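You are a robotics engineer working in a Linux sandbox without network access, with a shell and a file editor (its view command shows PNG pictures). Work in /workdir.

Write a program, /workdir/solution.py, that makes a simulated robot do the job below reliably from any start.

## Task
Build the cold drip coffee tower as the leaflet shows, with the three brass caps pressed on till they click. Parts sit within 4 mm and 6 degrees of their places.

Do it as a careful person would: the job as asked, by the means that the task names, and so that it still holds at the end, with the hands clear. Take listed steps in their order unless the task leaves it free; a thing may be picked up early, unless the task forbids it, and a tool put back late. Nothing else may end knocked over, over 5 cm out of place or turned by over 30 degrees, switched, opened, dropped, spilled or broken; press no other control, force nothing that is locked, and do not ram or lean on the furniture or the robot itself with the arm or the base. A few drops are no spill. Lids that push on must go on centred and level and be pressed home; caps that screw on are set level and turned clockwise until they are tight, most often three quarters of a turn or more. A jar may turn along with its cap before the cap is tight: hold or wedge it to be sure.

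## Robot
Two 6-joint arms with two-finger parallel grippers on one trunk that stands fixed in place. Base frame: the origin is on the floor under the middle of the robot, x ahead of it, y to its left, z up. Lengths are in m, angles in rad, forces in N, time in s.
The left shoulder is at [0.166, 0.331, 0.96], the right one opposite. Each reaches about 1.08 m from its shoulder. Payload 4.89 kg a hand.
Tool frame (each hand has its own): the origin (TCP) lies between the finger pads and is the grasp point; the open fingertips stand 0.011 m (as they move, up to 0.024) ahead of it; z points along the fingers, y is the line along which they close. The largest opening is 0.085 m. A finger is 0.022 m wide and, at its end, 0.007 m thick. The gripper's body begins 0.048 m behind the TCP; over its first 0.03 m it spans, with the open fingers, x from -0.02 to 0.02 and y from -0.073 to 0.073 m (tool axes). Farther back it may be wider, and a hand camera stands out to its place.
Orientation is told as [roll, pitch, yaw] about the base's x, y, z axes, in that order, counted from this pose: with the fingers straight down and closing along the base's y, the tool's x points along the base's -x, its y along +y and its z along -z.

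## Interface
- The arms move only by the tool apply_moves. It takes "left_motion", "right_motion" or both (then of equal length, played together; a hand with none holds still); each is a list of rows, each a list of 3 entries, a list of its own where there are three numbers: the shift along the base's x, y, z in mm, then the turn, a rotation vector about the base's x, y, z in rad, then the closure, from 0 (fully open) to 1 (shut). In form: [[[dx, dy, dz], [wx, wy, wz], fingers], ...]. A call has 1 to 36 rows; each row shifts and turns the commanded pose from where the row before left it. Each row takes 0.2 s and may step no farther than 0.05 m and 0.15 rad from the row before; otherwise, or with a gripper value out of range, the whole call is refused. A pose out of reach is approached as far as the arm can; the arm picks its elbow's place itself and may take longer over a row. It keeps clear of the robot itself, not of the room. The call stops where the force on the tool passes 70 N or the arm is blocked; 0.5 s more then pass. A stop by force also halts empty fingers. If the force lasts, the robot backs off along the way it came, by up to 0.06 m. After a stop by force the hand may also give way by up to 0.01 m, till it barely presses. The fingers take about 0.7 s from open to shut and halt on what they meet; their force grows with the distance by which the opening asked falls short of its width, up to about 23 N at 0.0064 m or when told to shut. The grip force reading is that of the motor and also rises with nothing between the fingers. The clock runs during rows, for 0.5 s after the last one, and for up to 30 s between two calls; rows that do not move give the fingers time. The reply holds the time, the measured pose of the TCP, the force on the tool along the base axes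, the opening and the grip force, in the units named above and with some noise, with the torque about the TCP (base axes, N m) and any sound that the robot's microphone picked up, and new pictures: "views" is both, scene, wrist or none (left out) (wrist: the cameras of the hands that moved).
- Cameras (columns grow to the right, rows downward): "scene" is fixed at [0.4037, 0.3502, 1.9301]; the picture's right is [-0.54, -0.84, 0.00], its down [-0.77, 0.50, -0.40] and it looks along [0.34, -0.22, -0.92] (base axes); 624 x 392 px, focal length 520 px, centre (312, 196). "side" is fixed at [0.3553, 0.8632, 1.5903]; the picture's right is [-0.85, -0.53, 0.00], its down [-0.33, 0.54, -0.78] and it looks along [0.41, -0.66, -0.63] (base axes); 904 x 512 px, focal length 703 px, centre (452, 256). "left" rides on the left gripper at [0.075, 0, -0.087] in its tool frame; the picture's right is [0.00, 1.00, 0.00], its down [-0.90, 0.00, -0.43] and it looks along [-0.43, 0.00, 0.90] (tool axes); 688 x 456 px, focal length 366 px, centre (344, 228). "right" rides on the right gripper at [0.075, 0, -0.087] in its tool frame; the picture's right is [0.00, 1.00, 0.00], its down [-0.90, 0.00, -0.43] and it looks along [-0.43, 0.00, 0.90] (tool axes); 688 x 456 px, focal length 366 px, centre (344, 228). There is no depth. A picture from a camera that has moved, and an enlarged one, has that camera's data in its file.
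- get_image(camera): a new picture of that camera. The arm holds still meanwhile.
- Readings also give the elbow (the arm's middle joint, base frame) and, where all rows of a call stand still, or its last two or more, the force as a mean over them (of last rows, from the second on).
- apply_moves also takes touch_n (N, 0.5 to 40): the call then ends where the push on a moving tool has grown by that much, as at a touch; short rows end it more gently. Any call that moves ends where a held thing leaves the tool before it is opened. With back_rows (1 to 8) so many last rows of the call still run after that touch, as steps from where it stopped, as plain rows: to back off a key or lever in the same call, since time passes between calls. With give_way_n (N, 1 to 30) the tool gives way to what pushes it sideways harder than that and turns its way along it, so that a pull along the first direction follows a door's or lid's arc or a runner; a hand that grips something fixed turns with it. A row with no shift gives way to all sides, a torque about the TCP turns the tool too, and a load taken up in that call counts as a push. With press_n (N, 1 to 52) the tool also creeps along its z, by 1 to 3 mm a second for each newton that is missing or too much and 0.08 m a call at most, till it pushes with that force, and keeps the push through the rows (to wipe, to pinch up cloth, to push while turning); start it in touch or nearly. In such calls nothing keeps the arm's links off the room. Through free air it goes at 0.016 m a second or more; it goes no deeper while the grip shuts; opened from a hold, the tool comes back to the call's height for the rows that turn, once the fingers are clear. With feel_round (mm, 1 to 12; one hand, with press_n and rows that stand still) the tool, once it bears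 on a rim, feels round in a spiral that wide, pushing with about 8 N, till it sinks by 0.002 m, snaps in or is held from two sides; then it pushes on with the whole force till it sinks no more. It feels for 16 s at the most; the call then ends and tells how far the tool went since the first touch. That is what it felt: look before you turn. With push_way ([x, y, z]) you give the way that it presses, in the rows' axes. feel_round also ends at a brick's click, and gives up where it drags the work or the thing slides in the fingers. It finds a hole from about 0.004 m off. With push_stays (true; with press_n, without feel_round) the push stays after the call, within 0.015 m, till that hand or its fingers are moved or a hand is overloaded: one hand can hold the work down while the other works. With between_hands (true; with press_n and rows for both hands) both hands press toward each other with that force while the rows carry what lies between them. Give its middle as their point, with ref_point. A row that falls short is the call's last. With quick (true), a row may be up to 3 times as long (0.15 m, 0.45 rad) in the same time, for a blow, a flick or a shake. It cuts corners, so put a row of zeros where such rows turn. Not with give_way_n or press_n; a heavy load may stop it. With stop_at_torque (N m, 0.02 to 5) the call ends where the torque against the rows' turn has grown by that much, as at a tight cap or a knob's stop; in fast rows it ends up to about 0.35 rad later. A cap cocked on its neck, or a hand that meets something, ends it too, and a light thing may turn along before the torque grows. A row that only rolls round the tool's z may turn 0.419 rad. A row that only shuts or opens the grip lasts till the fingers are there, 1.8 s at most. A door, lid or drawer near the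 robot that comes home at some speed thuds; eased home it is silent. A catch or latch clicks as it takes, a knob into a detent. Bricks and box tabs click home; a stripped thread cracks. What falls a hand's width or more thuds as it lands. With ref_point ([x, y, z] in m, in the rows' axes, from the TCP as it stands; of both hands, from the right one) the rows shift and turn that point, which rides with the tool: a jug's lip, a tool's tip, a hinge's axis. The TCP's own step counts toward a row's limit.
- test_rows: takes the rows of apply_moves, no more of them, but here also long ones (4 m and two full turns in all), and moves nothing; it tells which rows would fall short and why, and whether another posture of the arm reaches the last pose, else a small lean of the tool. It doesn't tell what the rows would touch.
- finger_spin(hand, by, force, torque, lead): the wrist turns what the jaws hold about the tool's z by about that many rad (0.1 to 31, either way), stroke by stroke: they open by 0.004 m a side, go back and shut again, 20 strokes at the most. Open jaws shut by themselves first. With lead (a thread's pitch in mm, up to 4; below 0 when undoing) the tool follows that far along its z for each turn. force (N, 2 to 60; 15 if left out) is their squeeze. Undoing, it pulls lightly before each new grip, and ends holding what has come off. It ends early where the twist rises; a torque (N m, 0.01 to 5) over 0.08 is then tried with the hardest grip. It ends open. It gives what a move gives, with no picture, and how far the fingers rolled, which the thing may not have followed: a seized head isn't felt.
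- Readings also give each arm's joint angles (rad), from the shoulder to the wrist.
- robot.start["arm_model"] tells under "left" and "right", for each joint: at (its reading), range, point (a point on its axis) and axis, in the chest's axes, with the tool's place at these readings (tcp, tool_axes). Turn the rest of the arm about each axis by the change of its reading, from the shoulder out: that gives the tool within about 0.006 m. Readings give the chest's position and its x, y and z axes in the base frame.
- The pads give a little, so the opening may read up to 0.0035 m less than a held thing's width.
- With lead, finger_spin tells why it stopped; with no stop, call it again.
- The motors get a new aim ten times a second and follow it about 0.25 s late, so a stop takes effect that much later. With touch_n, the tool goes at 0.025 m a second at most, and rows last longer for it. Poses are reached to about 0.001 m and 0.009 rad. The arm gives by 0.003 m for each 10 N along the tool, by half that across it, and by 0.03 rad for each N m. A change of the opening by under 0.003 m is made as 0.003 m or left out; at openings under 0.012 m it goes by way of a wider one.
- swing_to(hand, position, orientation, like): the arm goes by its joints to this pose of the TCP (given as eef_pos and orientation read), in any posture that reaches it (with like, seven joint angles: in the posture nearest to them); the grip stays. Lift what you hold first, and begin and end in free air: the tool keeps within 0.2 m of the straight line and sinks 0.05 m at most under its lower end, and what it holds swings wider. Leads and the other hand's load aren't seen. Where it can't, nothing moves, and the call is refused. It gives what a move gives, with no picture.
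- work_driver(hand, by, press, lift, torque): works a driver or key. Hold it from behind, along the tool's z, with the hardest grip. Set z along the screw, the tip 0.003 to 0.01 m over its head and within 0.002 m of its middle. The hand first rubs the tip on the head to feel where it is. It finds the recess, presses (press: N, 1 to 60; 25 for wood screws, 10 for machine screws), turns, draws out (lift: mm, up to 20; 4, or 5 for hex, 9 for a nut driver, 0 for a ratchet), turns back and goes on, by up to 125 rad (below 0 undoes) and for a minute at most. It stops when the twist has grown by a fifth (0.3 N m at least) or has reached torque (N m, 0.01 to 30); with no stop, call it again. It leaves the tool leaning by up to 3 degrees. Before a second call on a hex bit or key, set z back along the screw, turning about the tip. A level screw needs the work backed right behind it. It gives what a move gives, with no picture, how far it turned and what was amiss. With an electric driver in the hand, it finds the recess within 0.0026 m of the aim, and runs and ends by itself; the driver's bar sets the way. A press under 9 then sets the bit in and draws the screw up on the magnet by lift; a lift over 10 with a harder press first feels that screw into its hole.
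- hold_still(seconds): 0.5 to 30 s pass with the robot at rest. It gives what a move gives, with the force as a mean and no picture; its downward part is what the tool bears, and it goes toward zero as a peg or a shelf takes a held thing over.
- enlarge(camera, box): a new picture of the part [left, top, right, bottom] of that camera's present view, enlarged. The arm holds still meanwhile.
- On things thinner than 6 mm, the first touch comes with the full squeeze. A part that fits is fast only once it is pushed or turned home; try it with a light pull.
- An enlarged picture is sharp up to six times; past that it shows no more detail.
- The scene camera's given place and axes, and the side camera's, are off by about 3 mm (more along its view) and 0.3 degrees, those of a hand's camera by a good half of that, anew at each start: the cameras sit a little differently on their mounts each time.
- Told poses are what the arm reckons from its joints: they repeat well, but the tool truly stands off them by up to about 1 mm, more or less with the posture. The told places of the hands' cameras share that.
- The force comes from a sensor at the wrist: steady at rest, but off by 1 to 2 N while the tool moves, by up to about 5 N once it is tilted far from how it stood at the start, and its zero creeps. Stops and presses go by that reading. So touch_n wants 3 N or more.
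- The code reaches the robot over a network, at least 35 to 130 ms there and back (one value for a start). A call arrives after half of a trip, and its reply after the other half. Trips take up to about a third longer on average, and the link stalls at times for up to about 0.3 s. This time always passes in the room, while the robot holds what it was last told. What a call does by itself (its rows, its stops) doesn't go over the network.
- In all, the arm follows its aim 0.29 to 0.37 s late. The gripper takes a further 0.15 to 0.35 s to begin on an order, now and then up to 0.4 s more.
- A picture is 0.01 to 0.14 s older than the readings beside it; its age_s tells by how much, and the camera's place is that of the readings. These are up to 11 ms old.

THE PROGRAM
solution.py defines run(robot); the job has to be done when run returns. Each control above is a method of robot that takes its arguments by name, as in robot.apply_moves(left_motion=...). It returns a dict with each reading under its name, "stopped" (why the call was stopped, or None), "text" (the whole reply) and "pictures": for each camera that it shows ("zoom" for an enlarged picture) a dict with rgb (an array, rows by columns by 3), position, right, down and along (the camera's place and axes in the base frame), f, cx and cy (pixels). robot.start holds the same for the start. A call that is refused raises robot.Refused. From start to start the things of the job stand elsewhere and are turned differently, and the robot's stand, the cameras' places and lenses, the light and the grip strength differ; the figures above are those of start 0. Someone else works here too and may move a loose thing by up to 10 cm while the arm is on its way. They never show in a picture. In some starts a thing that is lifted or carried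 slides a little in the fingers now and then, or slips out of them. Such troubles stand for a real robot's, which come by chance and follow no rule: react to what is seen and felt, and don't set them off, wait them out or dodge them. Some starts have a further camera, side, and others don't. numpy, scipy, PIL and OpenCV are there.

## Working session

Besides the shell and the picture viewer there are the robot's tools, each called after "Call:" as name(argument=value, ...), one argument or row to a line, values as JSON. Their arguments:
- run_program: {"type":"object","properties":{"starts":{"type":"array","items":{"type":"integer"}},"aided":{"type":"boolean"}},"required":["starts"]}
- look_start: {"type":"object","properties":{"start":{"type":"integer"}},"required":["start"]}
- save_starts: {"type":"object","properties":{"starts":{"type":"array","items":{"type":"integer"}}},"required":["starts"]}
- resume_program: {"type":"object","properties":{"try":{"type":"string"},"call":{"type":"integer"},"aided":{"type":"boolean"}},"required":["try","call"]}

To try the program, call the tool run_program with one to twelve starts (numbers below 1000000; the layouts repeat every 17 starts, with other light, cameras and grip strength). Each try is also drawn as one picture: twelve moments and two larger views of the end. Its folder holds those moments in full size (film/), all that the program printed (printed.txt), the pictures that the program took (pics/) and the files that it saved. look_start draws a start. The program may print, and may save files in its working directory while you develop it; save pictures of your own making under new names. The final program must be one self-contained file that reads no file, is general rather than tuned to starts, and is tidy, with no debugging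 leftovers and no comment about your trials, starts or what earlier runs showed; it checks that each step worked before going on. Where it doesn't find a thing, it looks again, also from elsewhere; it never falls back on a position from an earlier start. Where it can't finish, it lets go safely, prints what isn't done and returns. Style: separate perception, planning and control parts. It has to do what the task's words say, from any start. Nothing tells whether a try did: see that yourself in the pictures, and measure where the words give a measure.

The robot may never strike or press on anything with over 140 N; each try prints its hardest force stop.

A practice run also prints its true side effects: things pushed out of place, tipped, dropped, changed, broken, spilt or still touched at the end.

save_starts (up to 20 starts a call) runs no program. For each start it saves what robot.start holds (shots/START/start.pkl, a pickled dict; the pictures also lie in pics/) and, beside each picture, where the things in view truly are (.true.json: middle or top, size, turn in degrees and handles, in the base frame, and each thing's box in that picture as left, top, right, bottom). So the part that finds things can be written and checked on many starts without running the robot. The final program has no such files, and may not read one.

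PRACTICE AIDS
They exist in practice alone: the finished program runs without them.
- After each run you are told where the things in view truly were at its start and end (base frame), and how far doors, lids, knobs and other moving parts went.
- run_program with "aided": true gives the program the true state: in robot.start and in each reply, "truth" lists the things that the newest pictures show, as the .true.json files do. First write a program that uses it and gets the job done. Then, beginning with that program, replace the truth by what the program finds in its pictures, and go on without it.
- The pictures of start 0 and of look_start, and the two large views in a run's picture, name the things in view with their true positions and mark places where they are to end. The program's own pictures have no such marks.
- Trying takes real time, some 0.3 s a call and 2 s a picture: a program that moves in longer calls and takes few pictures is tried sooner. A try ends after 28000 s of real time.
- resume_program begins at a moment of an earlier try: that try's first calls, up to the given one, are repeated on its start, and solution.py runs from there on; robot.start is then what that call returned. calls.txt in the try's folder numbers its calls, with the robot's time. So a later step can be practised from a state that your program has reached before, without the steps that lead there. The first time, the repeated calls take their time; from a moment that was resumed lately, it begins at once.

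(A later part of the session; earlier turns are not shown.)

```bash
cd /workdir && cat src/f_planning.py
```

```text
# ============================================================================
# Planning
# ============================================================================

ROOMY = 25 * MM
PAD_MARGIN, HAND_MARGIN, ARM_MARGIN = 1.2 * MM, 1 * MM, 8 * MM
# By how much the open fingers stand wider than the thing between them, and the cost of that.
SLACKS = {22 * MM: 0.0, 12 * MM: 0.5, 6 * MM: 1.5}


def gaps(things, balls):
    """The gap between each ball and the nearest thing or the table, cut off where it is roomy."""
    centres, radii = balls[..., :3].reshape(-1, 3), balls[..., 3].ravel()
    distance = centres[:, 2] - TABLE_HEIGHT
    for size in (radii < 16 * MM, radii >= 16 * MM):
        within = radii[size].max(initial=0) + ROOMY
        distance[size] = np.minimum(distance[size], distance_to(things, centres[size], within))
    return np.minimum(distance - radii, ROOMY).reshape(balls.shape[:-1])


def spare_room(arm, joints, opening, things):
    """For each set of joint angles, the room beyond the margins: at the pads, and at the rest of the arm."""
    spare, reached = np.full((len(joints), 2), -1.0), ~np.isnan(joints[:, 0])
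    if reached.any():
        hand, links = placed_balls(arm.poses(joints[reached]), hand_balls(opening)), arm.balls(joints[reached])
        camera, forearm = hand[:, -3:-2], links[:, :-4]
        folded = norm(camera[..., :3] - forearm[..., :3]) - camera[..., 3] - forearm[..., 3]
        at_hand, at_links = gaps(things, hand), np.minimum(gaps(things, links).min(1), folded.min(1) - 10 * MM)
        spare[reached, 0] = at_hand[:, :PAD_BALLS].min(1) - PAD_MARGIN
        spare[reached, 1] = np.minimum(at_hand[:, PAD_BALLS:].min(1) - HAND_MARGIN, at_links - ARM_MARGIN)
    return spare


def strain(joints, spare):
    """A cost for postures near the arm's limits and in tight places; endless where they are ruled out."""
    elbow, wrist, roll = joints[:, 2], np.abs(joints[:, 4]), np.abs(joints[:, 5])
    posture = 2 * np.maximum([0.65 - elbow, np.abs(wrist - np.pi / 2) - 0.8, roll - 2.6], 0).sum(0) + 0.1 * roll
    tightness = np.sum([2 * MM, 8 * MM] / (np.maximum(spare, 0) + 1.5 * MM), 1)
    return np.where(spare.min(1) > 0, posture + tightness, np.inf)


@dataclass(eq=False)
class Grip:
    """A way to hold a thing: the tool's pose in the thing's frame, and the width between the pads."""
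    hold: np.ndarray
    width: float
    cost: float = 0.0


# Where round things are gripped: the radius there, and heights over the foot, the best first.
BANDS = {"long post": (11.5, (90, 70, 110, 125)), "short post": (11.5, (70, 55, 90)), "carafe": (27, (72, 76)),
         "funnel": (28, (33, 36)), "chamber": (27.5, (66, 72)), "sieve": (28, (56, 58.5)),
         "spreader": (7.8, (19, 21)), "cap": (11, (12, 15)), "globe": (26.8, (116, 118)),
         "stopper": (29, (13, 15.5)), "needle": (10, (110, 112.5, 115))}
# Where else they may be gripped when they have fallen.
SPARE_BANDS = {"long post": [(11.5, (50, 32, 8)), (5, (153,))], "short post": [(11.5, (35, 100, 8)), (5, (123,))],
               "carafe": [(36, (28, 8))], "funnel": [(5.3, (3,))], "chamber": [(27.5, (28,)), (34, (47.5,))],
               "sieve": [(23.6, (32, 12))], "spreader": [(27, (8.5,)), (20.3, (3,))], "stopper": [(23.6, (3,))],
               "globe": [(34, (36.5,))], "needle": [(3, (80, 60, 40, 20))]}
TILTS = np.array([0, 12, 22, 30, 38, 45, 52, 60, 68, 76, 90, 105, 120, 135, 150, 165, 180]) * DEG


def pinch(contact, width, tilt, bite, aside=0):
    """The tool that pinches along y at the contact's pose, tilted about y.

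    Its tips are `bite` beyond the contact, and its pads' middle is `aside` from it (mm).
    """
    return contact @ turn(-Y * tilt) @ frame((aside * MM, 0, fingertip(width) - bite * MM), FINGERS_DOWN)


def round_grips(radius, heights, manner):
    tilts = steps(150, 4) * DEG if manner == "fine" else np.r_[TILTS, -TILTS[1:-1]]
    contacts = {"usual": [(16, 0), (10, 0), (5.5, 0)], "spare": [(10, 0), (5.5, 0), (3, 0)],
                "fine": [(7, 0), (3.5, 0), (4.5, 6), (4.5, -6)]}[manner]
    for (rank, height), tilt, (bite, aside) in itertools.product(enumerate(heights), tilts, contacts):
        hold = pinch(frame(Z * height * MM), 2 * radius * MM, tilt, bite, aside)
        sights = carry(inverse(hold @ CAMERA_MOUNT), [(0, 0, 0), (0, 0, -35 * MM)])
        unseen = np.sum(np.abs(np.arctan2(sights[:, 1], sights[:, 2])) > 28 * DEG)
        cost = 0.15 * rank + 4 / bite + 0.15 * abs(aside) + 0.5 * unseen + 0.7 * abs(tilt - 25 * DEG) ** 0.5
        yield Grip(hold, 2 * radius * MM, cost)


def end_grips(kind):
    """One pad goes on the thing's foot, the other one on its top."""
    shape = SHAPES[kind]
    for side, aside, bite in itertools.product((1, -1), steps(5, 2.5), (8, 5.5, 3.5, 2)):
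        contact = frame(shape.middle) @ turn(X * side * np.pi / 2)
        yield Grip(pinch(contact, shape.high[2], 0, bite, aside), shape.high[2], 1 + 4 / bite + 0.1 * abs(aside))


def plate_grips():
    """One finger goes into the middle hole, the other one on the edge."""
    board = SHAPES["plate"].solids[0]
    for side, half_turn, tilt in itertools.product(range(4), (0, np.pi), steps(32, 4) * DEG):
        finger = 11 * MM / np.cos(tilt) + board.half[2] * abs(np.tan(tilt))
        width = board.half[1] - np.sqrt(board.holes[0, 2] ** 2 - finger ** 2)
        contact = turn(Z * side * np.pi / 2) @ upright((0, width / 2 - board.half[1], board.half[2]), half_turn)
        for bite in (12, 4):
            yield Grip(pinch(contact, width, tilt, bite), width, 6 / bite + 5 * abs(tilt) + 240 * tilt ** 4)


def is_clean(kind, grip):
    """Whether nothing but the pads' faces touches the thing in this grip."""
    balls = placed_balls(grip.hold[None], hand_balls(grip.width))[0, PAD_BALLS:]
    room = SHAPES[kind].distance(balls[:, :3], 60 * MM) - balls[:, 3]
    return room.min() > 3.5 * MM and pad_gap(Thing(kind, np.eye(4)), grip.hold, grip.width) > -0.45 * MM


@cache
def grip_sets(kind, manner):
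    """The usual, the fine, the spare or the endwise grips, in sets of about one width."""
    if manner == "endwise":
        sets = [end_grips(kind)] if kind in ("cap", "spreader", "stopper") else []
    elif manner == "spare":
        sets = [round_grips(*spare, manner) for spare in SPARE_BANDS.get(kind, [])]
    else:
        sets = [plate_grips() if kind == "plate" else round_grips(*BANDS[kind], manner)]
    return list(filter(None, ([grip for grip in grips if is_clean(kind, grip)] for grips in sets)))


@dataclass
class Load:
    """A thing in a hand: the grip that is planned with, the hold as measured, and how it showed when it was gripped.

    `illusion` is the shift, in the tool's frame, from where the thing is to where the hand's camera shows it.
    """
    thing: Thing
    arm: Arm
    grip: Grip
    hold: np.ndarray
    support: float
    illusion: np.ndarray
    in_doubt: bool = False


@dataclass
class Access:
    """How a hand gets at a thing: its pose there, the shifts by which it leaves, and by how much it cuts the margins.

    `meant` is the thing's pose in the tool's frame once the fingers have shut on it.
    """
    tool: np.ndarray
    meant: np.ndarray
    opening: float
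    empty_way: np.ndarray
    loaded_way: np.ndarray
    leeway: float


class Site:
    """The ways in which one arm can hold a thing at one pose, by grip and by spin about the thing's axis.

    With skews (degrees about the upright), also the ways in which the pads turn the thing as they shut.
    """

    def __init__(self, arm, thing, others, grips, rise=0.0, step=15, leeway=0.0, skews=(0,)):
        self.arm, self.thing, self.others, self.rise, self.leeway, self.accesses = arm, thing, others, rise, leeway, {}
        spins = np.arange(0, 1 if thing.kind == "plate" else 360, step)
        turns = grid(skews, spins) * DEG
        poses = np.array([spun(thing, skew) @ thing.pose @ turn(Z * spin) for skew, spin in turns])
        self.spins = turns[:, 1]
        tools = poses @ np.array([grip.hold for grip in grips])[:, None]
        joints = arm.joints(tools.reshape(-1, 4, 4))
        joints[tools[..., 2, 2].ravel() > 0.3] = np.nan
        costs = [strain(batch, spare_room(arm, batch, grips[0].width, others) + leeway)
                 for batch in np.array_split(joints, len(joints) // 3000 + 1)]
        self.grips, self.tools = grips, tools
        self.costs = np.concatenate(costs).reshape(tools.shape[:2]) + 5 * np.abs(turns[:, 0])

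    def narrowed(self):
        """Drops the grips that are ruled out; None if all are."""
        kept = np.flatnonzero(np.isfinite(self.costs.min(1)))
        self.grips, self.tools, self.costs = [self.grips[k] for k in kept], self.tools[kept], self.costs[kept]
        return self if len(kept) else None

    def along(self, tool, shifts, opening, things):
        joints = self.arm.joints(np.array([shifted(tool, shift) for shift in shifts]))
        spare = spare_room(self.arm, joints, opening, things) + self.leeway
        jumps = np.r_[False, np.abs(np.diff(joints, axis=0)).max(1) > 0.5]
        return np.where(jumps, np.inf, strain(joints, spare))

    def empty_way(self, tool, width):
        """The cost, the opening and the shift of the best straight way out for the open hand."""
        back, ways = -tool[:3, 2], []
        itself = self.thing.shape.distance
        directions = [back, unit(back + Z), Z, unit(back * [1, 1, 0] + 0.05 * Z)]
        for (rank, direction), slack in itertools.product(enumerate(directions), SLACKS):
            opening, shifts = min(width + slack, FULL_OPENING), np.outer(np.linspace(0, 0.1, 15), direction)
            balls = placed_balls(np.array([inverse(self.thing.pose) @ shifted(tool, shift) for shift in shifts]),
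                                 hand_balls(opening))
            room = (itself(balls[..., :3].reshape(-1, 3), 60 * MM).reshape(len(shifts), -1) - balls[..., 3]).min(1)
            costs = np.where(room > 2 * MM - self.leeway, self.along(tool, shifts, opening, self.others), np.inf)
            costs = np.maximum.accumulate(costs) + 12 * (0.1 - norm(shifts)) + 0.3 * rank + SLACKS[slack]
            end = int(np.argmin(np.where(room > 8 * MM, costs, np.inf)[7:])) + 7
            ways.append((costs[end], opening, shifts[end]))
            if costs[end] < 2 + SLACKS[slack]:
                break
        return min(ways, key=lambda way: way[0])

    def loaded_way(self, tool, width):
        """The cost and the shift of a straight way out that brings the held thing clear of the others."""
        skin = carry(self.thing.pose, self.thing.shape.skin)
        lengths = np.arange(0, 0.15, 0.006)
        back = unit(-tool[:3, 2] * [1, 1, 0] - 0.01 * X)
        sideways = [unit(carry(turn(Z * yaw * DEG), back) + slope * Z)
                    for yaw, slope in [(0, 0.25)] + [(yaw, 0.04) for yaw in (0, 40, -40, 90, -90)]]
        for direction in [Z] if self.rise else [Z] + sideways:
            shifts = np.outer(lengths, direction)
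            room = distance_to(self.others, (skin + shifts[:, None]).reshape(-1, 3), ROOMY).reshape(len(shifts), -1).min(1)
            costs = np.where(room > min(room[0], 0) - 1.5 * MM, self.along(tool, shifts, width, self.others), np.inf)
            costs = np.maximum.accumulate(costs) + 80 * np.maximum(18 * MM - room, 0)
            costs += 50 * np.maximum(max(self.rise, 20 * MM) + 16 * MM - lengths, 0) + lengths
            end = int(np.argmin(np.where((room > 5 * MM) & (lengths > self.rise), costs, np.inf)))
            if end:
                return costs[end], shifts[end]
        return np.inf, None

    def settle(self, index):
        """The access by a grip's cheapest spin; None while that spin's cost is still being raised to its true one."""
        key = index, int(np.argmin(self.costs[index]))
        if key in self.accesses:
            return self.accesses[key]
        tool, width = self.tools[key], self.grips[index].width
        cost, loaded = self.loaded_way(tool, width)
        if np.isfinite(cost):
            empty_cost, opening, empty = self.empty_way(tool, width)
            meant = inverse(turn(Z * self.spins[key[1]]) @ self.grips[index].hold)
            cost, self.accesses[key] = (cost + empty_cost) / 2, Access(tool, meant, opening, empty, loaded, self.leeway)
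        self.costs[key] = max(cost - 0.4, self.costs[key])
        return None


def common_grip(sites, limit=np.inf):
    """The cheapest grip that suits all the sites, as (cost, grip, accesses); None if none is under the limit."""
    own = np.array([grip.cost for grip in sites[0].grips])
    while True:
        totals = own + sum(site.costs.min(1) for site in sites)
        index = int(np.argmin(totals))
        if not totals[index] < limit:
            return None
        accesses = [site.settle(index) for site in sites]
        if None not in accesses:
            return totals[index], sites[0].grips[index], accesses


@dataclass
class Transfer:
    """One arm takes a thing to a pose; `depth` is how far the thing goes into or onto something there."""
    arm: Arm
    grip: Grip
    pick: Access
    target: np.ndarray
    depth: float
    cost: float


RACK_DEPTHS = {"globe": 34, "chamber": 45, "funnel": 18, "needle": 100, "long post": 15, "short post": 15}
# The leans at which things are put down on the bare table.
TABLE_LEANS = {"plate": 0, "carafe": 0, "sieve": 0, "spreader": 0, "stopper": 0, "cap": 90, "long post": 90,
               "short post": 90, "needle": 86, "funnel": 48, "chamber": 75, "globe": 70}


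def free_spots(kind, others, count):
    """Places on the table with room for a thing and for a hand over it."""
    spots = grid(np.arange(0.66, 0.9, 0.02), np.arange(-0.5, 0.5, 0.02), [TABLE_HEIGHT])
    columns = (spots[:, None] + np.outer([0.008, 0.03, 0.06, 0.16, 0.28], Z)).reshape(-1, 3)
    room = distance_to(others, columns, 0.2).reshape(len(spots), -1).min(1)
    breadth = norm(SHAPES[kind].hull[:, :2]).max()
    merits = np.where((room > breadth + 30 * MM) & (spots[:, 0] > TABLE_EDGE + breadth + 30 * MM),
                      np.minimum(room, breadth + 0.09) - 0.15 * np.abs(spots[:, 1]), -np.inf)
    for _ in range(count):
        if np.isfinite(merits.max()):
            spot = spots[np.argmax(merits)]
            merits[norm(spots - spot) < 0.11] = -np.inf
            yield spot


def table_places(kind, lean, others):
    yaws = (0, 90, 180, 270) if kind == "plate" else (180, 135, 225, 90, 270, 0) if lean else (0,)
    for spot in free_spots(kind, others, 5):
        yield from ((upright(spot, yaw * DEG) @ rest_pose(kind, lean), 0.0) for yaw in yaws)


def parking_places(kind, others):
    """Poses, with their depths, in which a thing can be put down for a while."""
    for slot in World(others).free_slots(kind):
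        depth = RACK_DEPTHS.get(kind, 0) * MM
        yield from ((slot @ turn(Z * yaw), depth) for yaw in np.arange(0, 360, 90 if kind == "plate" else 360) * DEG)
    yield from table_places(kind, TABLE_LEANS[kind], others)


ARMS = [Arm(hand) for hand in HANDS]
# Ever wider searches for a way to pick a thing up: arms, manners of grip with their steps in spin, leeway and surcharge.
SEARCHES = [(ARMS, {"usual": 15}, 0, 0), (ARMS, {"endwise": 5, "fine": 5, "spare": 10}, 0, 0),
            (ARMS + [Arm(hand, flipped=True) for hand in HANDS], {"endwise": 1.5, "fine": 6, "spare": 6}, 3 * MM, 8)]
GOOD_TRANSFER, REGRIP_SAVING = 6.0, 2.0


def pick_sites(thing, others, search=SEARCHES[0]):
    arms, manners, leeway, _ = search
    skews = (0, 10, -10, 20, -20) if leeway and thing.kind == "cap" else (0,)
    sites = [Site(arm, thing, others, grips, 0, step, leeway, skews).narrowed()
             for arm in arms for manner, step in manners.items() for grips in grip_sets(thing.kind, manner)]
    return sorted(filter(None, sites), key=lambda site: site.costs.min())


def pick_cost(thing, others):
    """How hard it is to pick the thing up at all."""
    best = np.inf
    for search in SEARCHES:
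        for site in pick_sites(thing, others, search) if best > GOOD_TRANSFER + search[3] else []:
            best = min(best, (common_grip([site], best) or [np.inf])[0] + search[3])
    return best


def best_transfer(picks, target, others, depth, limit=np.inf):
    """The cheapest transfer from one of the sites to the target pose."""
    best = None
    for pick in picks:
        if pick.costs.min() < limit:
            found = common_grip([pick, Site(pick.arm, Thing(pick.thing.kind, target), others, pick.grips, depth)], limit)
            if found:
                limit, grip, (access, _) = found
                best = Transfer(pick.arm, grip, access, target, depth, limit)
    return best


def plan_transfers(thing, others, target, depth, later=None):
    """The transfers that bring a thing to its target: straight there, or else by way of a parking place.

    With `later`, the things that will stand about when its turn comes, it is parked now in any case.
    """
    best, least = [], np.inf
    for search in SEARCHES:
        surcharge = search[3]
        picks = pick_sites(thing, others, search) if least > GOOD_TRANSFER + surcharge + 1 else []
        picks = [site for site in picks if common_grip([site], least - surcharge)]
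        direct = None if later else best_transfer(picks, target, others, depth, least - surcharge)
        if direct:
            best, least = [direct], direct.cost + surcharge
        for pose, sunk in parking_places(thing.kind, later or others) if picks and least > GOOD_TRANSFER else []:
            limit, regrip = least - surcharge + REGRIP_SAVING, pick_sites(Thing(thing.kind, pose), later or others)
            second = best_transfer(regrip, target, later or others, depth, limit)
            first = second and best_transfer(picks, pose, others, sunk, limit - second.cost)
            if first:
                best, least = [first, second], first.cost + second.cost + surcharge - REGRIP_SAVING
                if second.cost < GOOD_TRANSFER:
                    break
    return best


def plan_righting(thing, others):
    """For a thing that no plan suits: a transfer to a free place, as nearly upright as the hand can turn it."""
    for search in SEARCHES:
        picks = [site for site in pick_sites(thing, others, search) if common_grip([site])]
        for lean in sorted((0, 30, 55, 75, 90), reverse=thing.kind == "cap") if picks else ():
            for pose, depth in table_places(thing.kind, lean, others):
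                transfer = best_transfer(picks, pose, others, depth)
                if transfer:
                    return transfer
    return None


def plan_putting(load, target, depth, others):
    """How the hand gets at the target with the thing as it holds it; None if it can't."""
    for leeway in (0, 3 * MM):
        found = common_grip([Site(load.arm, Thing(load.thing.kind, target), others, [load.grip], depth, 5, leeway)])
        if found:
            return found[2][0]
    return None


class Router:
    """Finds an arm's way through free air, as corners in joint space."""

    LEVERS = np.array([0.9, 0.9, 0.6, 0.35, 0.3, 0.18])
    # Ever wider searches: the number of chance detours, and the room that is wanted beyond the margins.
    TRIES = [(0, 10 * MM), (30, 10 * MM), (90, 10 * MM), (91, 4 * MM), (200, 1 * MM)]

    def __init__(self, arm, things, opening, load=np.zeros((0, 3))):
        self.arm, self.things, self.opening = arm, things, opening
        self.load = np.c_[load, np.zeros(len(load))]

    def room(self, joints):
        load = gaps(self.things, placed_balls(self.arm.poses(joints), self.load))
        return np.minimum(spare_room(self.arm, joints, self.opening, self.things).min(1), load.min(1, initial=ROOMY))

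    def is_clear(self, joints, ends, rooms, wanted):
        """Whether each posture has room enough; near the ends it needs hardly more than they have."""
        poses, away = self.arm.poses(joints), norm((joints[:, None] - ends) * self.LEVERS)
        needed = np.minimum((np.minimum(rooms, 0.6 * rooms) - 1 * MM + 12 * wanted * away).min(1), wanted)
        over_table = min(TABLE_EDGE + 0.04, self.arm.poses(ends)[:, 0, 3].min() - 0.02)
        nearest = over_table if len(self.load) and wanted > 5 * MM else 0.33
        return (self.room(joints) > needed) & (poses[:, 0, 3] > nearest) & (poses[:, 2, 3] < 1.45)

    def detours(self, ends, count):
        """Postures above and before the two ends, and so many by chance about and under the way between them."""
        chance = np.random.default_rng(count)
        shifts = grid([0, -0.06, -0.16], [0], [0, 0.03, 0.07, 0.12, 0.18, 0.27])[1:]
        shares = np.r_[np.repeat([0, 1], len(shifts)), np.clip(chance.uniform(-0.4, 1.4, count), 0, 1)]
        poses = self.arm.poses(ends[0] + shares[:, None] * (ends[1] - ends[0]))
        strays = chance.uniform((-0.3, -0.2, -0.05), (0.05, 0.2, 0.35), (count, 3)) * chance.uniform(0.1, 1, (count, 1))
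        poses[:, :3, 3] += np.vstack([shifts, shifts, strays])
        if len(self.load):
            lowered = poses.copy()
            lowered[:, 2, 3] -= self.heights(poses) - chance.uniform(0.14, 0.4, len(poses)) ** 2
            poses = np.vstack([poses, lowered])
        joints = self.arm.joints(poses)
        return joints[~np.isnan(joints[:, 0])]

    def heights(self, poses):
        """How high the load hangs over the table."""
        return placed_balls(poses, self.load)[..., 2].min(1) - TABLE_HEIGHT

    def hazards(self, corners):
        """The weight of each leg: a load is best carried low, and far from the table's edge."""
        if not len(self.load):
            return 1
        poses = self.arm.poses(corners)
        hazards = 1 + 25 * self.heights(poses) * (1 + 6 * np.maximum(TABLE_EDGE + 0.2 - poses[:, 0, 3], 0))
        return np.add.outer(hazards, hazards) / 2

    def route(self, start, goal):
        ends = np.array([start, goal])
        rooms = self.room(ends)
        for count, wanted in self.TRIES[2 if len(self.load) else 0:]:
            detours = self.detours(ends, count)
            corners = np.vstack([ends, detours[self.is_clear(detours, ends, rooms, wanted)]])
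            lengths, clear = norm((corners[:, None] - corners) * self.LEVERS), set()
            costs = lengths * self.hazards(corners) + 0.1
            while True:
                onward, path = dijkstra(costs, indices=1, return_predecessors=True)[1], [0]
                while onward[path[-1]] >= 0:
                    path.append(onward[path[-1]])
                if path[-1] != 1:
                    break
                for leg in sorted(set(zip(path, path[1:])) - clear, key=min):
                    joints = np.linspace(*corners[list(leg)], int(lengths[leg] / (12 * MM)) + 8)
                    if not all(self.is_clear(part, ends, rooms, wanted).all() for part in (joints[3::6], joints)):
                        costs[leg] = costs[leg[::-1]] = np.inf
                        break
                    clear.add(leg)
                else:
                    return corners[path]
        return None


def plan_looks(things, points, distances, arms):
    """Arms and their joint angles from which the hand's camera sees the points, the best first."""
    aim, looks = points.mean(0), []
    slants = [(0, 0)] + list(itertools.product((20, 38, 55, 70), range(0, 360, 30)))
    for (slant, bearing), distance in itertools.product(slants, distances):
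        sight = upright(aim, bearing * DEG) @ turn(Y * (np.pi - slant * DEG)) @ frame(-Z * distance)
        tools = np.array([sight @ turn(Z * roll) @ turn(-X * 8 * DEG) for roll in np.arange(0, 360, 45) * DEG])
        looks.append((sight[:3, 3], 0.3 * abs(slant - 25) * DEG + distance, tools @ inverse(CAMERA_MOUNT)))
    options = []
    for arm in arms:
        joints = arm.joints(np.vstack([tools for _, _, tools in looks]))
        costs = strain(joints, spare_room(arm, joints, FULL_OPENING, things) - 8 * MM).reshape(len(looks), -1)
        for (eye, cost, _), rolls, postures in zip(looks, costs, joints.reshape(len(looks), -1, 6)):
            seen = in_sight(eye, points, things).mean() if np.isfinite(rolls.min()) else 0
            if seen:
                options.append((cost + 0.2 * rolls.min() - 3 * seen, arm, postures[np.argmin(rolls)]))
    return [option[1:] for option in sorted(options, key=lambda option: option[0])]
```

```bash
cd /workdir && cat src/h_job.py
```

```text
def pointing_down(x, y, z, tilt=0.0):
    return frame((x, y, z)) @ turn(-Y * tilt) @ frame(rotation=FINGERS_DOWN)


WAITING = {"left": pointing_down(0.45, 0.6, 1.1), "right": pointing_down(0.45, -0.6, 1.1)}
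OVERVIEWS = [{"left": pointing_down(0.7, 0.46, 1.08), "right": pointing_down(0.7, -0.42, 1.08)},
             {"left": pointing_down(0.72, 0.2, 1.08), "right": pointing_down(0.72, -0.16, 1.08)},
             {"left": pointing_down(0.85, 0.22, 1.08, 0.15), "right": pointing_down(0.87, -0.4, 1.06, 0.15)},
             {"left": pointing_down(0.6, 0.36, 1.02, 0.5), "right": pointing_down(0.62, -0.26, 1.0, 0.55)}]


class Pilot:
    """Leads the arms through free air, round all that is known."""

    def __init__(self, body, world):
        self.body, self.world = body, world

    def withdraw(self, hand):
        if apart(self.body.tool(hand), WAITING[hand]) > 20 * MM:
            self.travel(Arm(hand), Arm(hand).joints(WAITING[hand][None])[0], self.body.opening(hand))

    def reach(self, arm, tool, opening, load=None):
        """Brings a hand to a pose, with the other arm out of its way."""
        self.withdraw(HANDS[arm.hand == HANDS[0]])
        self.travel(arm, arm.joints(tool[None])[0], opening, load)

    def travel(self, arm, joints, opening, load=None):
        present = self.body.arm(arm.hand)
        if present != arm:
            self.travel(present, present.threshold, self.body.opening(arm.hand))
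            self.body.swing(arm)
        if load:
            skin = carry(inverse(load.hold), load.thing.shape.skin)
            router = Router(arm, self.world.without(load.thing), opening, skin)
        else:
            router = Router(arm, self.world.things, opening)
            self.body.set_fingers(arm.hand, opening)
        corners = router.route(self.body.joints(arm.hand), joints)
        if corners is None:
            raise Trouble(f"no free way for the {arm.hand} hand")
        self.body.travel(arm, corners, 0.5 if load else 1.0)

    def look_at(self, points, distances, arms=ARMS):
        """A view of the points from wherever they show best; None if they can't be seen."""
        for arm, joints in plan_looks(self.world.things, points, distances, arms)[:1]:
            self.reach(arm, arm.poses(joints[None])[0], FULL_OPENING)
            return self.body.look(arm.hand)[0]
        return None


# ============================================================================
# The job
# ============================================================================

class Scout:
    """Keeps the world model true: finds the things, and checks that they are where they are thought to be."""

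    def __init__(self, pilot):
        self.pilot, self.body, self.world = pilot, pilot.body, pilot.world

    def survey(self):
        """Calibrates the cameras and finds the whole kit."""
        body, shots = self.body, {hand: [] for hand in HANDS}
        for poses in [WAITING] + OVERVIEWS:
            body.go({hand: straight(body.tool(hand), poses[hand]) for hand in HANDS})
            if poses is WAITING:
                overview = body.overlook()
            for hand in HANDS:
                shots[hand].append(body.look(hand))
        views = []
        for hand in HANDS:
            body.mounts[hand] = calibrate_mount([view for view, _ in shots[hand][:3]])
            own = [view.taken_from(tool @ body.mounts[hand], view.blockers) for view, tool in shots[hand][1:]]
            body.greys[hand] = table_grey(own, TABLE_HEIGHT)
            for view in own:
                view.grey = body.greys[hand]
            views += own
        overview.grey = body.greys["scene"] = table_grey([overview], TABLE_HEIGHT)
        self.search(views, [overview])

    def look_at_thing(self, thing):
        return self.pilot.look_at(all_points([thing]), np.array([0.15, 0.2, 0.28]) + thing.shape.radius)

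    def search(self, views=(), far_views=()):
        """Looks into the views, then at doubtful sightings and at unseen places, till nothing is missing."""
        world, views, checked = self.world, list(views), []
        places = grid(np.arange(0.62, 1.11, 0.02), np.arange(-0.6, 0.62, 0.02), [TABLE_HEIGHT + 12 * MM])
        hopes = 0.02 + np.max([np.exp(-(norm(places[:, :2] - pose[:2, 3]) / 0.13) ** 2)
                               for poses in world.lost.values() for pose in poses] + [0 * places[:, 0]], 0)
        for _ in range(30):
            finder = Finder(world, views, list(far_views), checked)
            doubtful = [sighting.thing for kind in world.missing() if views for sighting in finder.find(kind)]
            if not world.missing():
                world.lost.clear()
                return
            unchecked = [thing for thing in doubtful if not finder.was_checked(thing)]
            if unchecked:
                checked.append(unchecked[0].middle)
                view = self.look_at_thing(unchecked[0])
            else:
                hopes[distance_to(world.things, places + 10 * MM * Z, 20 * MM) < 12 * MM] = 0
                for view in views:
                    hopes[view.sees(places, world.things) & (norm(places - view.eye) < 0.55)] *= 0.01
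                close = norm(places[:, None] - places) < 0.07
                aimed = close[np.argmax(close @ hopes)]
                aimed = aimed & (hopes > 0.1 * hopes[aimed].max())
                hopes[aimed] *= 0.4
                view = self.pilot.look_at(places[aimed], (0.26, 0.32))
            views += [view] * bool(view)
        raise Hopeless(f"not found: {', '.join(world.missing())}")

    def verify(self, thing, view=None, *other_poses):
        """Refines a thing's pose from the view or from a look of its own, and gives it up as lost if it isn't there."""
        for look in (lambda: view, lambda: self.look_at_thing(thing)):
            view = look()
            if view:
                fit = EdgeFitter([thing], [view], self.world.without(thing)).fit(resting(thing, 1.5))
                if fit.support > 0.3 and fit.seen > 12:
                    thing.pose = fit.motion @ thing.pose
                    return
        if view and fit.seen > 12:
            self.world.lose(thing, *other_poses)
            raise Trouble(f"the {thing.kind} isn't in its place")


class Handler:
    """Picks things up and puts them down."""

    # Where a part that doesn't go in is tried next (mm): along the camera's view, which tells least, and across it.
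    PROBES = [(0, 0), (0, 0), (3, 0), (-3, 0), (0, 3), (0, -3), (6, 0), (-6, 0), (4, 4), (-4, -4), (4, -4), (-4, 4)]

    def __init__(self, scout):
        self.scout, self.pilot, self.body, self.world = scout, scout.pilot, scout.body, scout.world
        self.load, self.replans = None, 0

    # --- Picking up

    def pick(self, thing, transfer):
        """Takes a thing up; False if it lies otherwise than the transfer was planned for."""
        access, hand, planned = transfer.pick, transfer.arm.hand, thing.pose
        start, others = shifted(access.tool, access.empty_way), self.world.without(thing)
        hidden = access.leeway and in_sight((start @ CAMERA_MOUNT)[:3, 3], all_points([thing]), others).mean() < 0.35
        view = self.scout.look_at_thing(thing) if hidden else None
        self.pilot.reach(transfer.arm, start, access.opening)
        sighting = confirm(thing, [view or self.body.look(hand)[0]], others)
        if sighting.merit < 0.5 and sighting.support < 0.55:
            self.world.lose(thing)
            raise Trouble(f"the {thing.kind} isn't where it was")
        shift, thing.pose = sighting.thing.middle - thing.middle, sighting.thing.pose
        turned, fussy = norm(turn_between(planned, thing.pose)) / DEG, self.replans < 2
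        if norm(shift) > (1.5 if access.leeway and fussy else 5) * MM or turned > (8 if fussy else 22):
            self.replans += 1
            return False
        self.replans = 0
        tool = thing.pose @ inverse(planned) @ access.tool if turned < 8 else shifted(access.tool, shift)
        self.body.move(hand, shifted(tool, 0.8 * access.empty_way))
        try:
            self.body.feel_along(hand, tool, 18 if access.leeway else 7)
            self.grasp(thing, transfer, sighting.support)
        except Trouble:
            self.let_go(hand, access.opening, shifted(tool, access.empty_way))
            self.world.lose(thing)
            raise
        lifted = shifted(thing.pose, access.loaded_way)
        self.body.move(hand, lifted @ self.load.hold, 0.35)
        self.inspect_load()
        if lifted[2, 3] - thing.position[2] > 3 * MM:
            self.body.move(hand, shifted(self.body.tool(hand), Z * (lifted[2, 3] - thing.position[2])), 0.35)
        return True

    def grasp(self, thing, transfer, support):
        """Shuts the fingers on a thing whose edges have shown with this support."""
        hand, meant = transfer.arm.hand, transfer.pick.meant
        view, tool = self.body.look(hand)
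        fit = EdgeFitter([thing], [view], self.world.without(thing)).fit(resting(thing, 1.2))
        if fit.seen > 12 and fit.support < 0.45 * support:
            raise Trouble(f"the {thing.kind} isn't between the fingers")
        self.body.set_fingers(hand, 0)
        if abs(self.body.opening(hand) - transfer.grip.width + 1 * MM) > 4 * MM:
            raise Trouble(f"the fingers didn't shut on the {thing.kind} as they should")
        # The pads square the thing up; only its offsets within their plane remain.
        seen, contact = inverse(tool) @ fit.motion @ thing.pose, Z * 10 * MM
        twist = np.r_[carry(seen @ inverse(meant), contact) - contact, turn_between(meant, seen)] * [1, 0, 1, 0, 1, 0]
        hold = inverse(twisted(meant, twist, contact))
        illusion = fit_illusion(thing.moved(fit.motion), view, self.world.without(thing))
        thing.pose = tool @ inverse(hold)
        self.load = Load(thing, transfer.arm, transfer.grip, hold, illusion.support, illusion.motion[:3, 3] @ tool[:3, :3])

    def holds(self):
        return self.body.opening(self.load.arm.hand) > 2.5 * MM and not self.body.slipped

    def inspect_load(self):
        """Measures how the thing sits in the hand; gives the view and the tool's pose in the thing's frame."""
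        load, thing = self.load, self.load.thing
        view, tool = self.body.look(load.arm.hand)
        if not self.holds():
            raise Trouble(f"the {thing.kind} slipped out of the hand")
        illusion = tool[:3, :3] @ load.illusion
        thing.pose = shifted(tool @ inverse(load.hold), illusion)
        opening = self.body.opening(load.arm.hand)
        fit, slid = fit_in_hand(thing, tool, opening, view, self.world.without(thing), load.support)
        thing.pose = shifted(fit.motion @ thing.pose, -illusion)
        load.in_doubt = fit.support < (0.3 if abs(opening - load.grip.width) < 5 * MM else 0.6) * load.support
        if load.in_doubt:
            raise Trouble(f"it doesn't show how the {thing.kind} sits in the hand")
        hold = inverse(thing.pose) @ tool
        if slid:
            if apart(hold, load.hold) > 2 * MM or norm(turn_between(hold, load.hold)) > 2 * DEG:
                load.grip = Grip(hold, opening + 0.5 * MM)
            load.hold, load.support = hold, fit.support
        return view, hold

    # --- Putting down

    def let_go(self, hand, opening, clear):
        self.body.set_fingers(hand, opening)
        self.body.move(hand, clear, 0.4)

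    def aligned(self, target, hold):
        """The tool's pose, turned no more than needed, that brings the held thing to the target."""
        if self.load.thing.kind != "plate":
            off = inverse(target) @ self.body.tool(self.load.arm.hand) @ inverse(hold)
            target = target @ turn(Z * np.arctan2(off[1, 0] - off[0, 1], off[0, 0] + off[1, 1]))
        return target @ hold

    def lower(self, tool, depth, force=5):
        """Lowers the hand to the tool's pose till it touches; tells how far above that pose it stopped."""
        hand = self.load.arm.hand
        heights = [self.body.tool(hand)[2, 3] - tool[2, 3]]
        while heights[-1] > -7 * MM:
            delicate = heights[-1] < 7 * MM or heights[-1] > depth - 6 * MM
            heights.append(heights[-1] - (1.3 if delicate else 4) * MM)
        self.body.follow({hand: [shifted(tool, Z * height) for height in heights]}, touch_n=force)
        if not self.holds():
            raise Trouble(f"the {self.load.thing.kind} slipped out of the hand")
        return self.body.tool(hand)[2, 3] - tool[2, 3]

    def insert(self, aim, depth):
        """Lowers the held thing into its place, which `aim` finds in a view; gives the pose that it was aimed at."""
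        hand = self.load.arm.hand
        for along, across in np.array(self.PROBES) * MM:
            for _ in range(3):
                view, hold = self.inspect_load()
                target = aim(view)
                tool = self.aligned(target, hold)
                tool = shifted(tool, along * unit(np.cross(tool[:3, 1], Z)) + across * tool[:3, 1])
                way = shifted(tool, Z * (depth + 6 * MM))
                far = norm((way - self.body.tool(hand))[:2, 3]) > 7 * MM or norm(turn_between(way, self.body.tool(hand))) > 5 * DEG
                self.body.move(hand, shifted(way, Z * 6 * MM * far), 0.3)
                if not far:
                    break
            height = self.lower(tool, depth)
            if 2.5 * MM < height < depth - 6 * MM:
                height = self.lower(tool, depth, 10)
            if height < max(4 * MM, depth - 8 * MM):
                return tool @ inverse(hold)
            self.body.move(hand, shifted(self.body.tool(hand), Z * (depth + 10 * MM - height)), 0.3)
        raise Trouble(f"the {self.load.thing.kind} doesn't go in")

    def press_home(self):
        """Presses the held cap down, ever harder, till it is heard to click; tells whether it was."""
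        for force in (18, 26, 34, 40):
            if not self.body.clicked:
                self.body.press_down(self.load.arm.hand, force)
        return self.body.clicked

    def release(self, opening, way):
        """Opens the hand and draws it back; gives the pose in which the thing was let go."""
        load, self.load = self.load, None
        tool = self.body.tool(load.arm.hand)
        load.thing.pose = tool @ inverse(load.hold)
        self.let_go(load.arm.hand, opening, shifted(tool, way))
        return load.thing.pose

    def seat(self, target, depth, aim=None):
        """Takes the held thing into its place; gives the hand's access and the thing's pose there."""
        load, thing = self.load, self.load.thing
        access = plan_putting(load, target, depth, self.world.without(thing))
        if not access:
            raise Trouble(f"the {thing.kind} can't be put there as it is held")
        self.pilot.reach(load.arm, shifted(access.tool, access.loaded_way), load.grip.width, load)
        self.body.sounds.clear()
        try:
            return access, self.insert(aim or (lambda view: target), depth)
        except Trouble:
            if not self.holds():
                self.world.lose(thing, self.release(access.opening, access.empty_way), target)
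            raise

    def leave(self, access, pose):
        """Lets the seated thing go, and checks that it stays."""
        thing, hand = self.load.thing, self.load.arm.hand
        released = self.release(access.opening, access.empty_way)
        thing.pose = pose
        self.scout.verify(thing, self.body.look(hand)[0], released)

    def put(self, target, depth):
        self.leave(*self.seat(target, depth))

    def empty_hand(self):
        """Puts a thing that is still held aside, or gives one up as lost that has fallen."""
        load, thing, hand = self.load, self.load.thing, self.load.arm.hand
        others = self.world.without(thing)
        self.body.stand(hand, 4)
        if self.holds():
            tipped = (table_places(thing.kind, lean, others) for lean in (0, 90, 55))
            for pose, depth in itertools.chain(parking_places(thing.kind, others), *tipped):
                if not load.in_doubt and plan_putting(load, pose, depth, others):
                    return self.put(pose, depth)
            self.set_down_anyhow()
        way = 0.04 * (Z - self.body.tool(hand)[:3, 2])
        self.release(min(load.grip.width + 10 * MM, FULL_OPENING), way)
        self.world.lose(thing)

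    def set_down_anyhow(self):
        """Lowers the held thing onto a free place till it or the hand touches."""
        load, hand = self.load, self.load.arm.hand
        for spot in free_spots(load.thing.kind, self.world.without(load.thing), 5):
            tool = frame(spot + 0.17 * Z, self.body.tool(hand)[:3, :3])
            if not np.isnan(load.arm.joints(np.array([tool, shifted(tool, -0.16 * Z)]))).any():
                self.pilot.reach(load.arm, tool, load.grip.width, load)
                self.body.follow({hand: straight(tool, shifted(tool, -0.16 * Z), 0.12)}, touch_n=5)
                return


class Job:
    """Follows the leaflet, and takes stock after whatever goes wrong."""

    MOST_ATTEMPTS = 18

    def __init__(self, robot):
        self.body, self.world = Body(robot), World()
        self.pilot = Pilot(self.body, self.world)
        self.scout = Scout(self.pilot)
        self.handler = Handler(self.scout)
        self.built, self.steps, self.clicked = {}, leaflet_steps(Thing("base", np.eye(4))), set()

    def aim(self, step, view):
        """The step's target as a view of the hand shows it."""
        whole, bearers = fit_bearers(step, self.built, view, self.world.things)
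        if whole.seen > 40 and whole.support < 0.15:
            raise Trouble("the tower isn't where it was")
        return step.target(bearers)

    def check_storey(self, arms=ARMS):
        """Looks at the parts that have been built in since the last plate."""
        parts = list(itertools.takewhile(lambda part: part.kind not in ("plate", "base"), reversed(self.built.values())))
        tops = np.vstack([carry(part.pose, circle(5 * MM, part.shape.high[2], 4)) for part in parts])
        view = self.pilot.look_at(tops, (0.24, 0.3), arms)
        for part in parts:
            self.scout.verify(part, view)

    def fit_part(self, step):
        """Brings a part one transfer nearer to its place in the tower."""
        target, depth = step.target(self.built), step.depth * MM
        thing = min(self.world.all(step.kind, placed=False),
                    key=lambda each: (apart(each.pose, target) > 40 * MM, each.middle[0]))
        if step in self.clicked and apart(thing.pose, target) < 10 * MM:
            thing.placed, self.built[step.name] = True, thing
            return
        plan = plan_transfers(thing, self.world.without(thing), target, depth)
        transfer = plan[0] if plan else plan_righting(thing, self.world.without(thing))
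        if not transfer:
            self.world.lose(thing)
            raise Trouble(f"no way to get at the {step.kind}")
        if len(plan) == 1 and step.kind == "plate":
            self.check_storey([transfer.arm])
        if not self.handler.pick(thing, transfer):
            return
        if len(plan) != 1:
            self.handler.put(transfer.target, transfer.depth)
            return
        access, pose = self.handler.seat(target, depth, partial(self.aim, step))
        if step.kind == "cap" and self.handler.press_home():
            self.clicked.add(step)
        thing.placed, self.built[step.name] = True, thing
        self.handler.leave(access, pose)

    def clear_the_way(self):
        """Parks the parts that would be hard to get at once the tower has grown."""
        built, loose = dict(self.built), [thing for thing in self.world.things if not thing.placed]
        for step in self.steps_left():
            target = step.target(built)
            thing = min((each for each in loose if each.kind == step.kind), key=lambda each: each.middle[0])
            loose.remove(thing)
            later = loose + list(built.values())
            if norm((thing.middle - built["base"].middle)[:2]) < 0.3 and step.kind != "plate":
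                cost = pick_cost(thing, later)
                if cost > GOOD_TRANSFER - 1 and pick_cost(thing, self.world.without(thing)) < cost - 1:
                    for _ in range(3):
                        plan = plan_transfers(thing, self.world.without(thing), target, step.depth * MM, later)
                        if plan and self.handler.pick(thing, plan[0]):
                            self.handler.put(plan[0].target, plan[0].depth)
                            break
            built[step.name] = Thing(step.kind, target)

    def steps_left(self):
        return [step for step in self.steps if step.name not in self.built]

    def take_stock(self):
        """Empties the hand, finds what is missing, and strikes what has left the tower off the list."""
        if self.handler.load:
            self.handler.empty_hand()
            for base in self.world.all("base"):
                self.scout.verify(base)
        if not self.world.things:
            self.scout.survey()
        elif self.world.missing():
            self.scout.search(far_views=[self.body.overlook()])
        base, former = self.world.all("base")[0], self.built.get("base")
        self.built = {name: part for name, part in self.built.items() if part in self.world.things}
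        if base is not former:
            for part in self.built.values():
                part.pose = base.pose @ inverse(former.pose) @ part.pose
            base.placed, self.built, self.steps = True, {"base": base, **self.built}, leaflet_steps(base)

    def build(self):
        attempts = Counter()
        while attempts[len(self.built)] < self.MOST_ATTEMPTS:
            attempts[len(self.built)] += 1
            try:
                self.take_stock()
                if not self.steps_left():
                    return self.check_storey()
                if self.steps_left()[0] is self.steps[2]:
                    self.clear_the_way()
                self.fit_part(self.steps_left()[0])
            except Trouble as trouble:
                print(f"Setback: {trouble}")
        raise Hopeless("too many setbacks")

    def finish(self):
        """Puts down what is still held, and takes the hands clear."""
        for action in [self.handler.empty_hand] * bool(self.handler.load) + [partial(self.pilot.withdraw, hand) for hand in HANDS]:
            try:
                action()
            except Trouble as trouble:
                print(f"Setback: {trouble}")


def run(robot):
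    job = Job(robot)
    try:
        job.build()
    except Hopeless as reason:
        print(f"Giving up: {reason}.  Not done: {', '.join(step.name for step in job.steps_left()) or 'the check'}.")
    job.finish()
```

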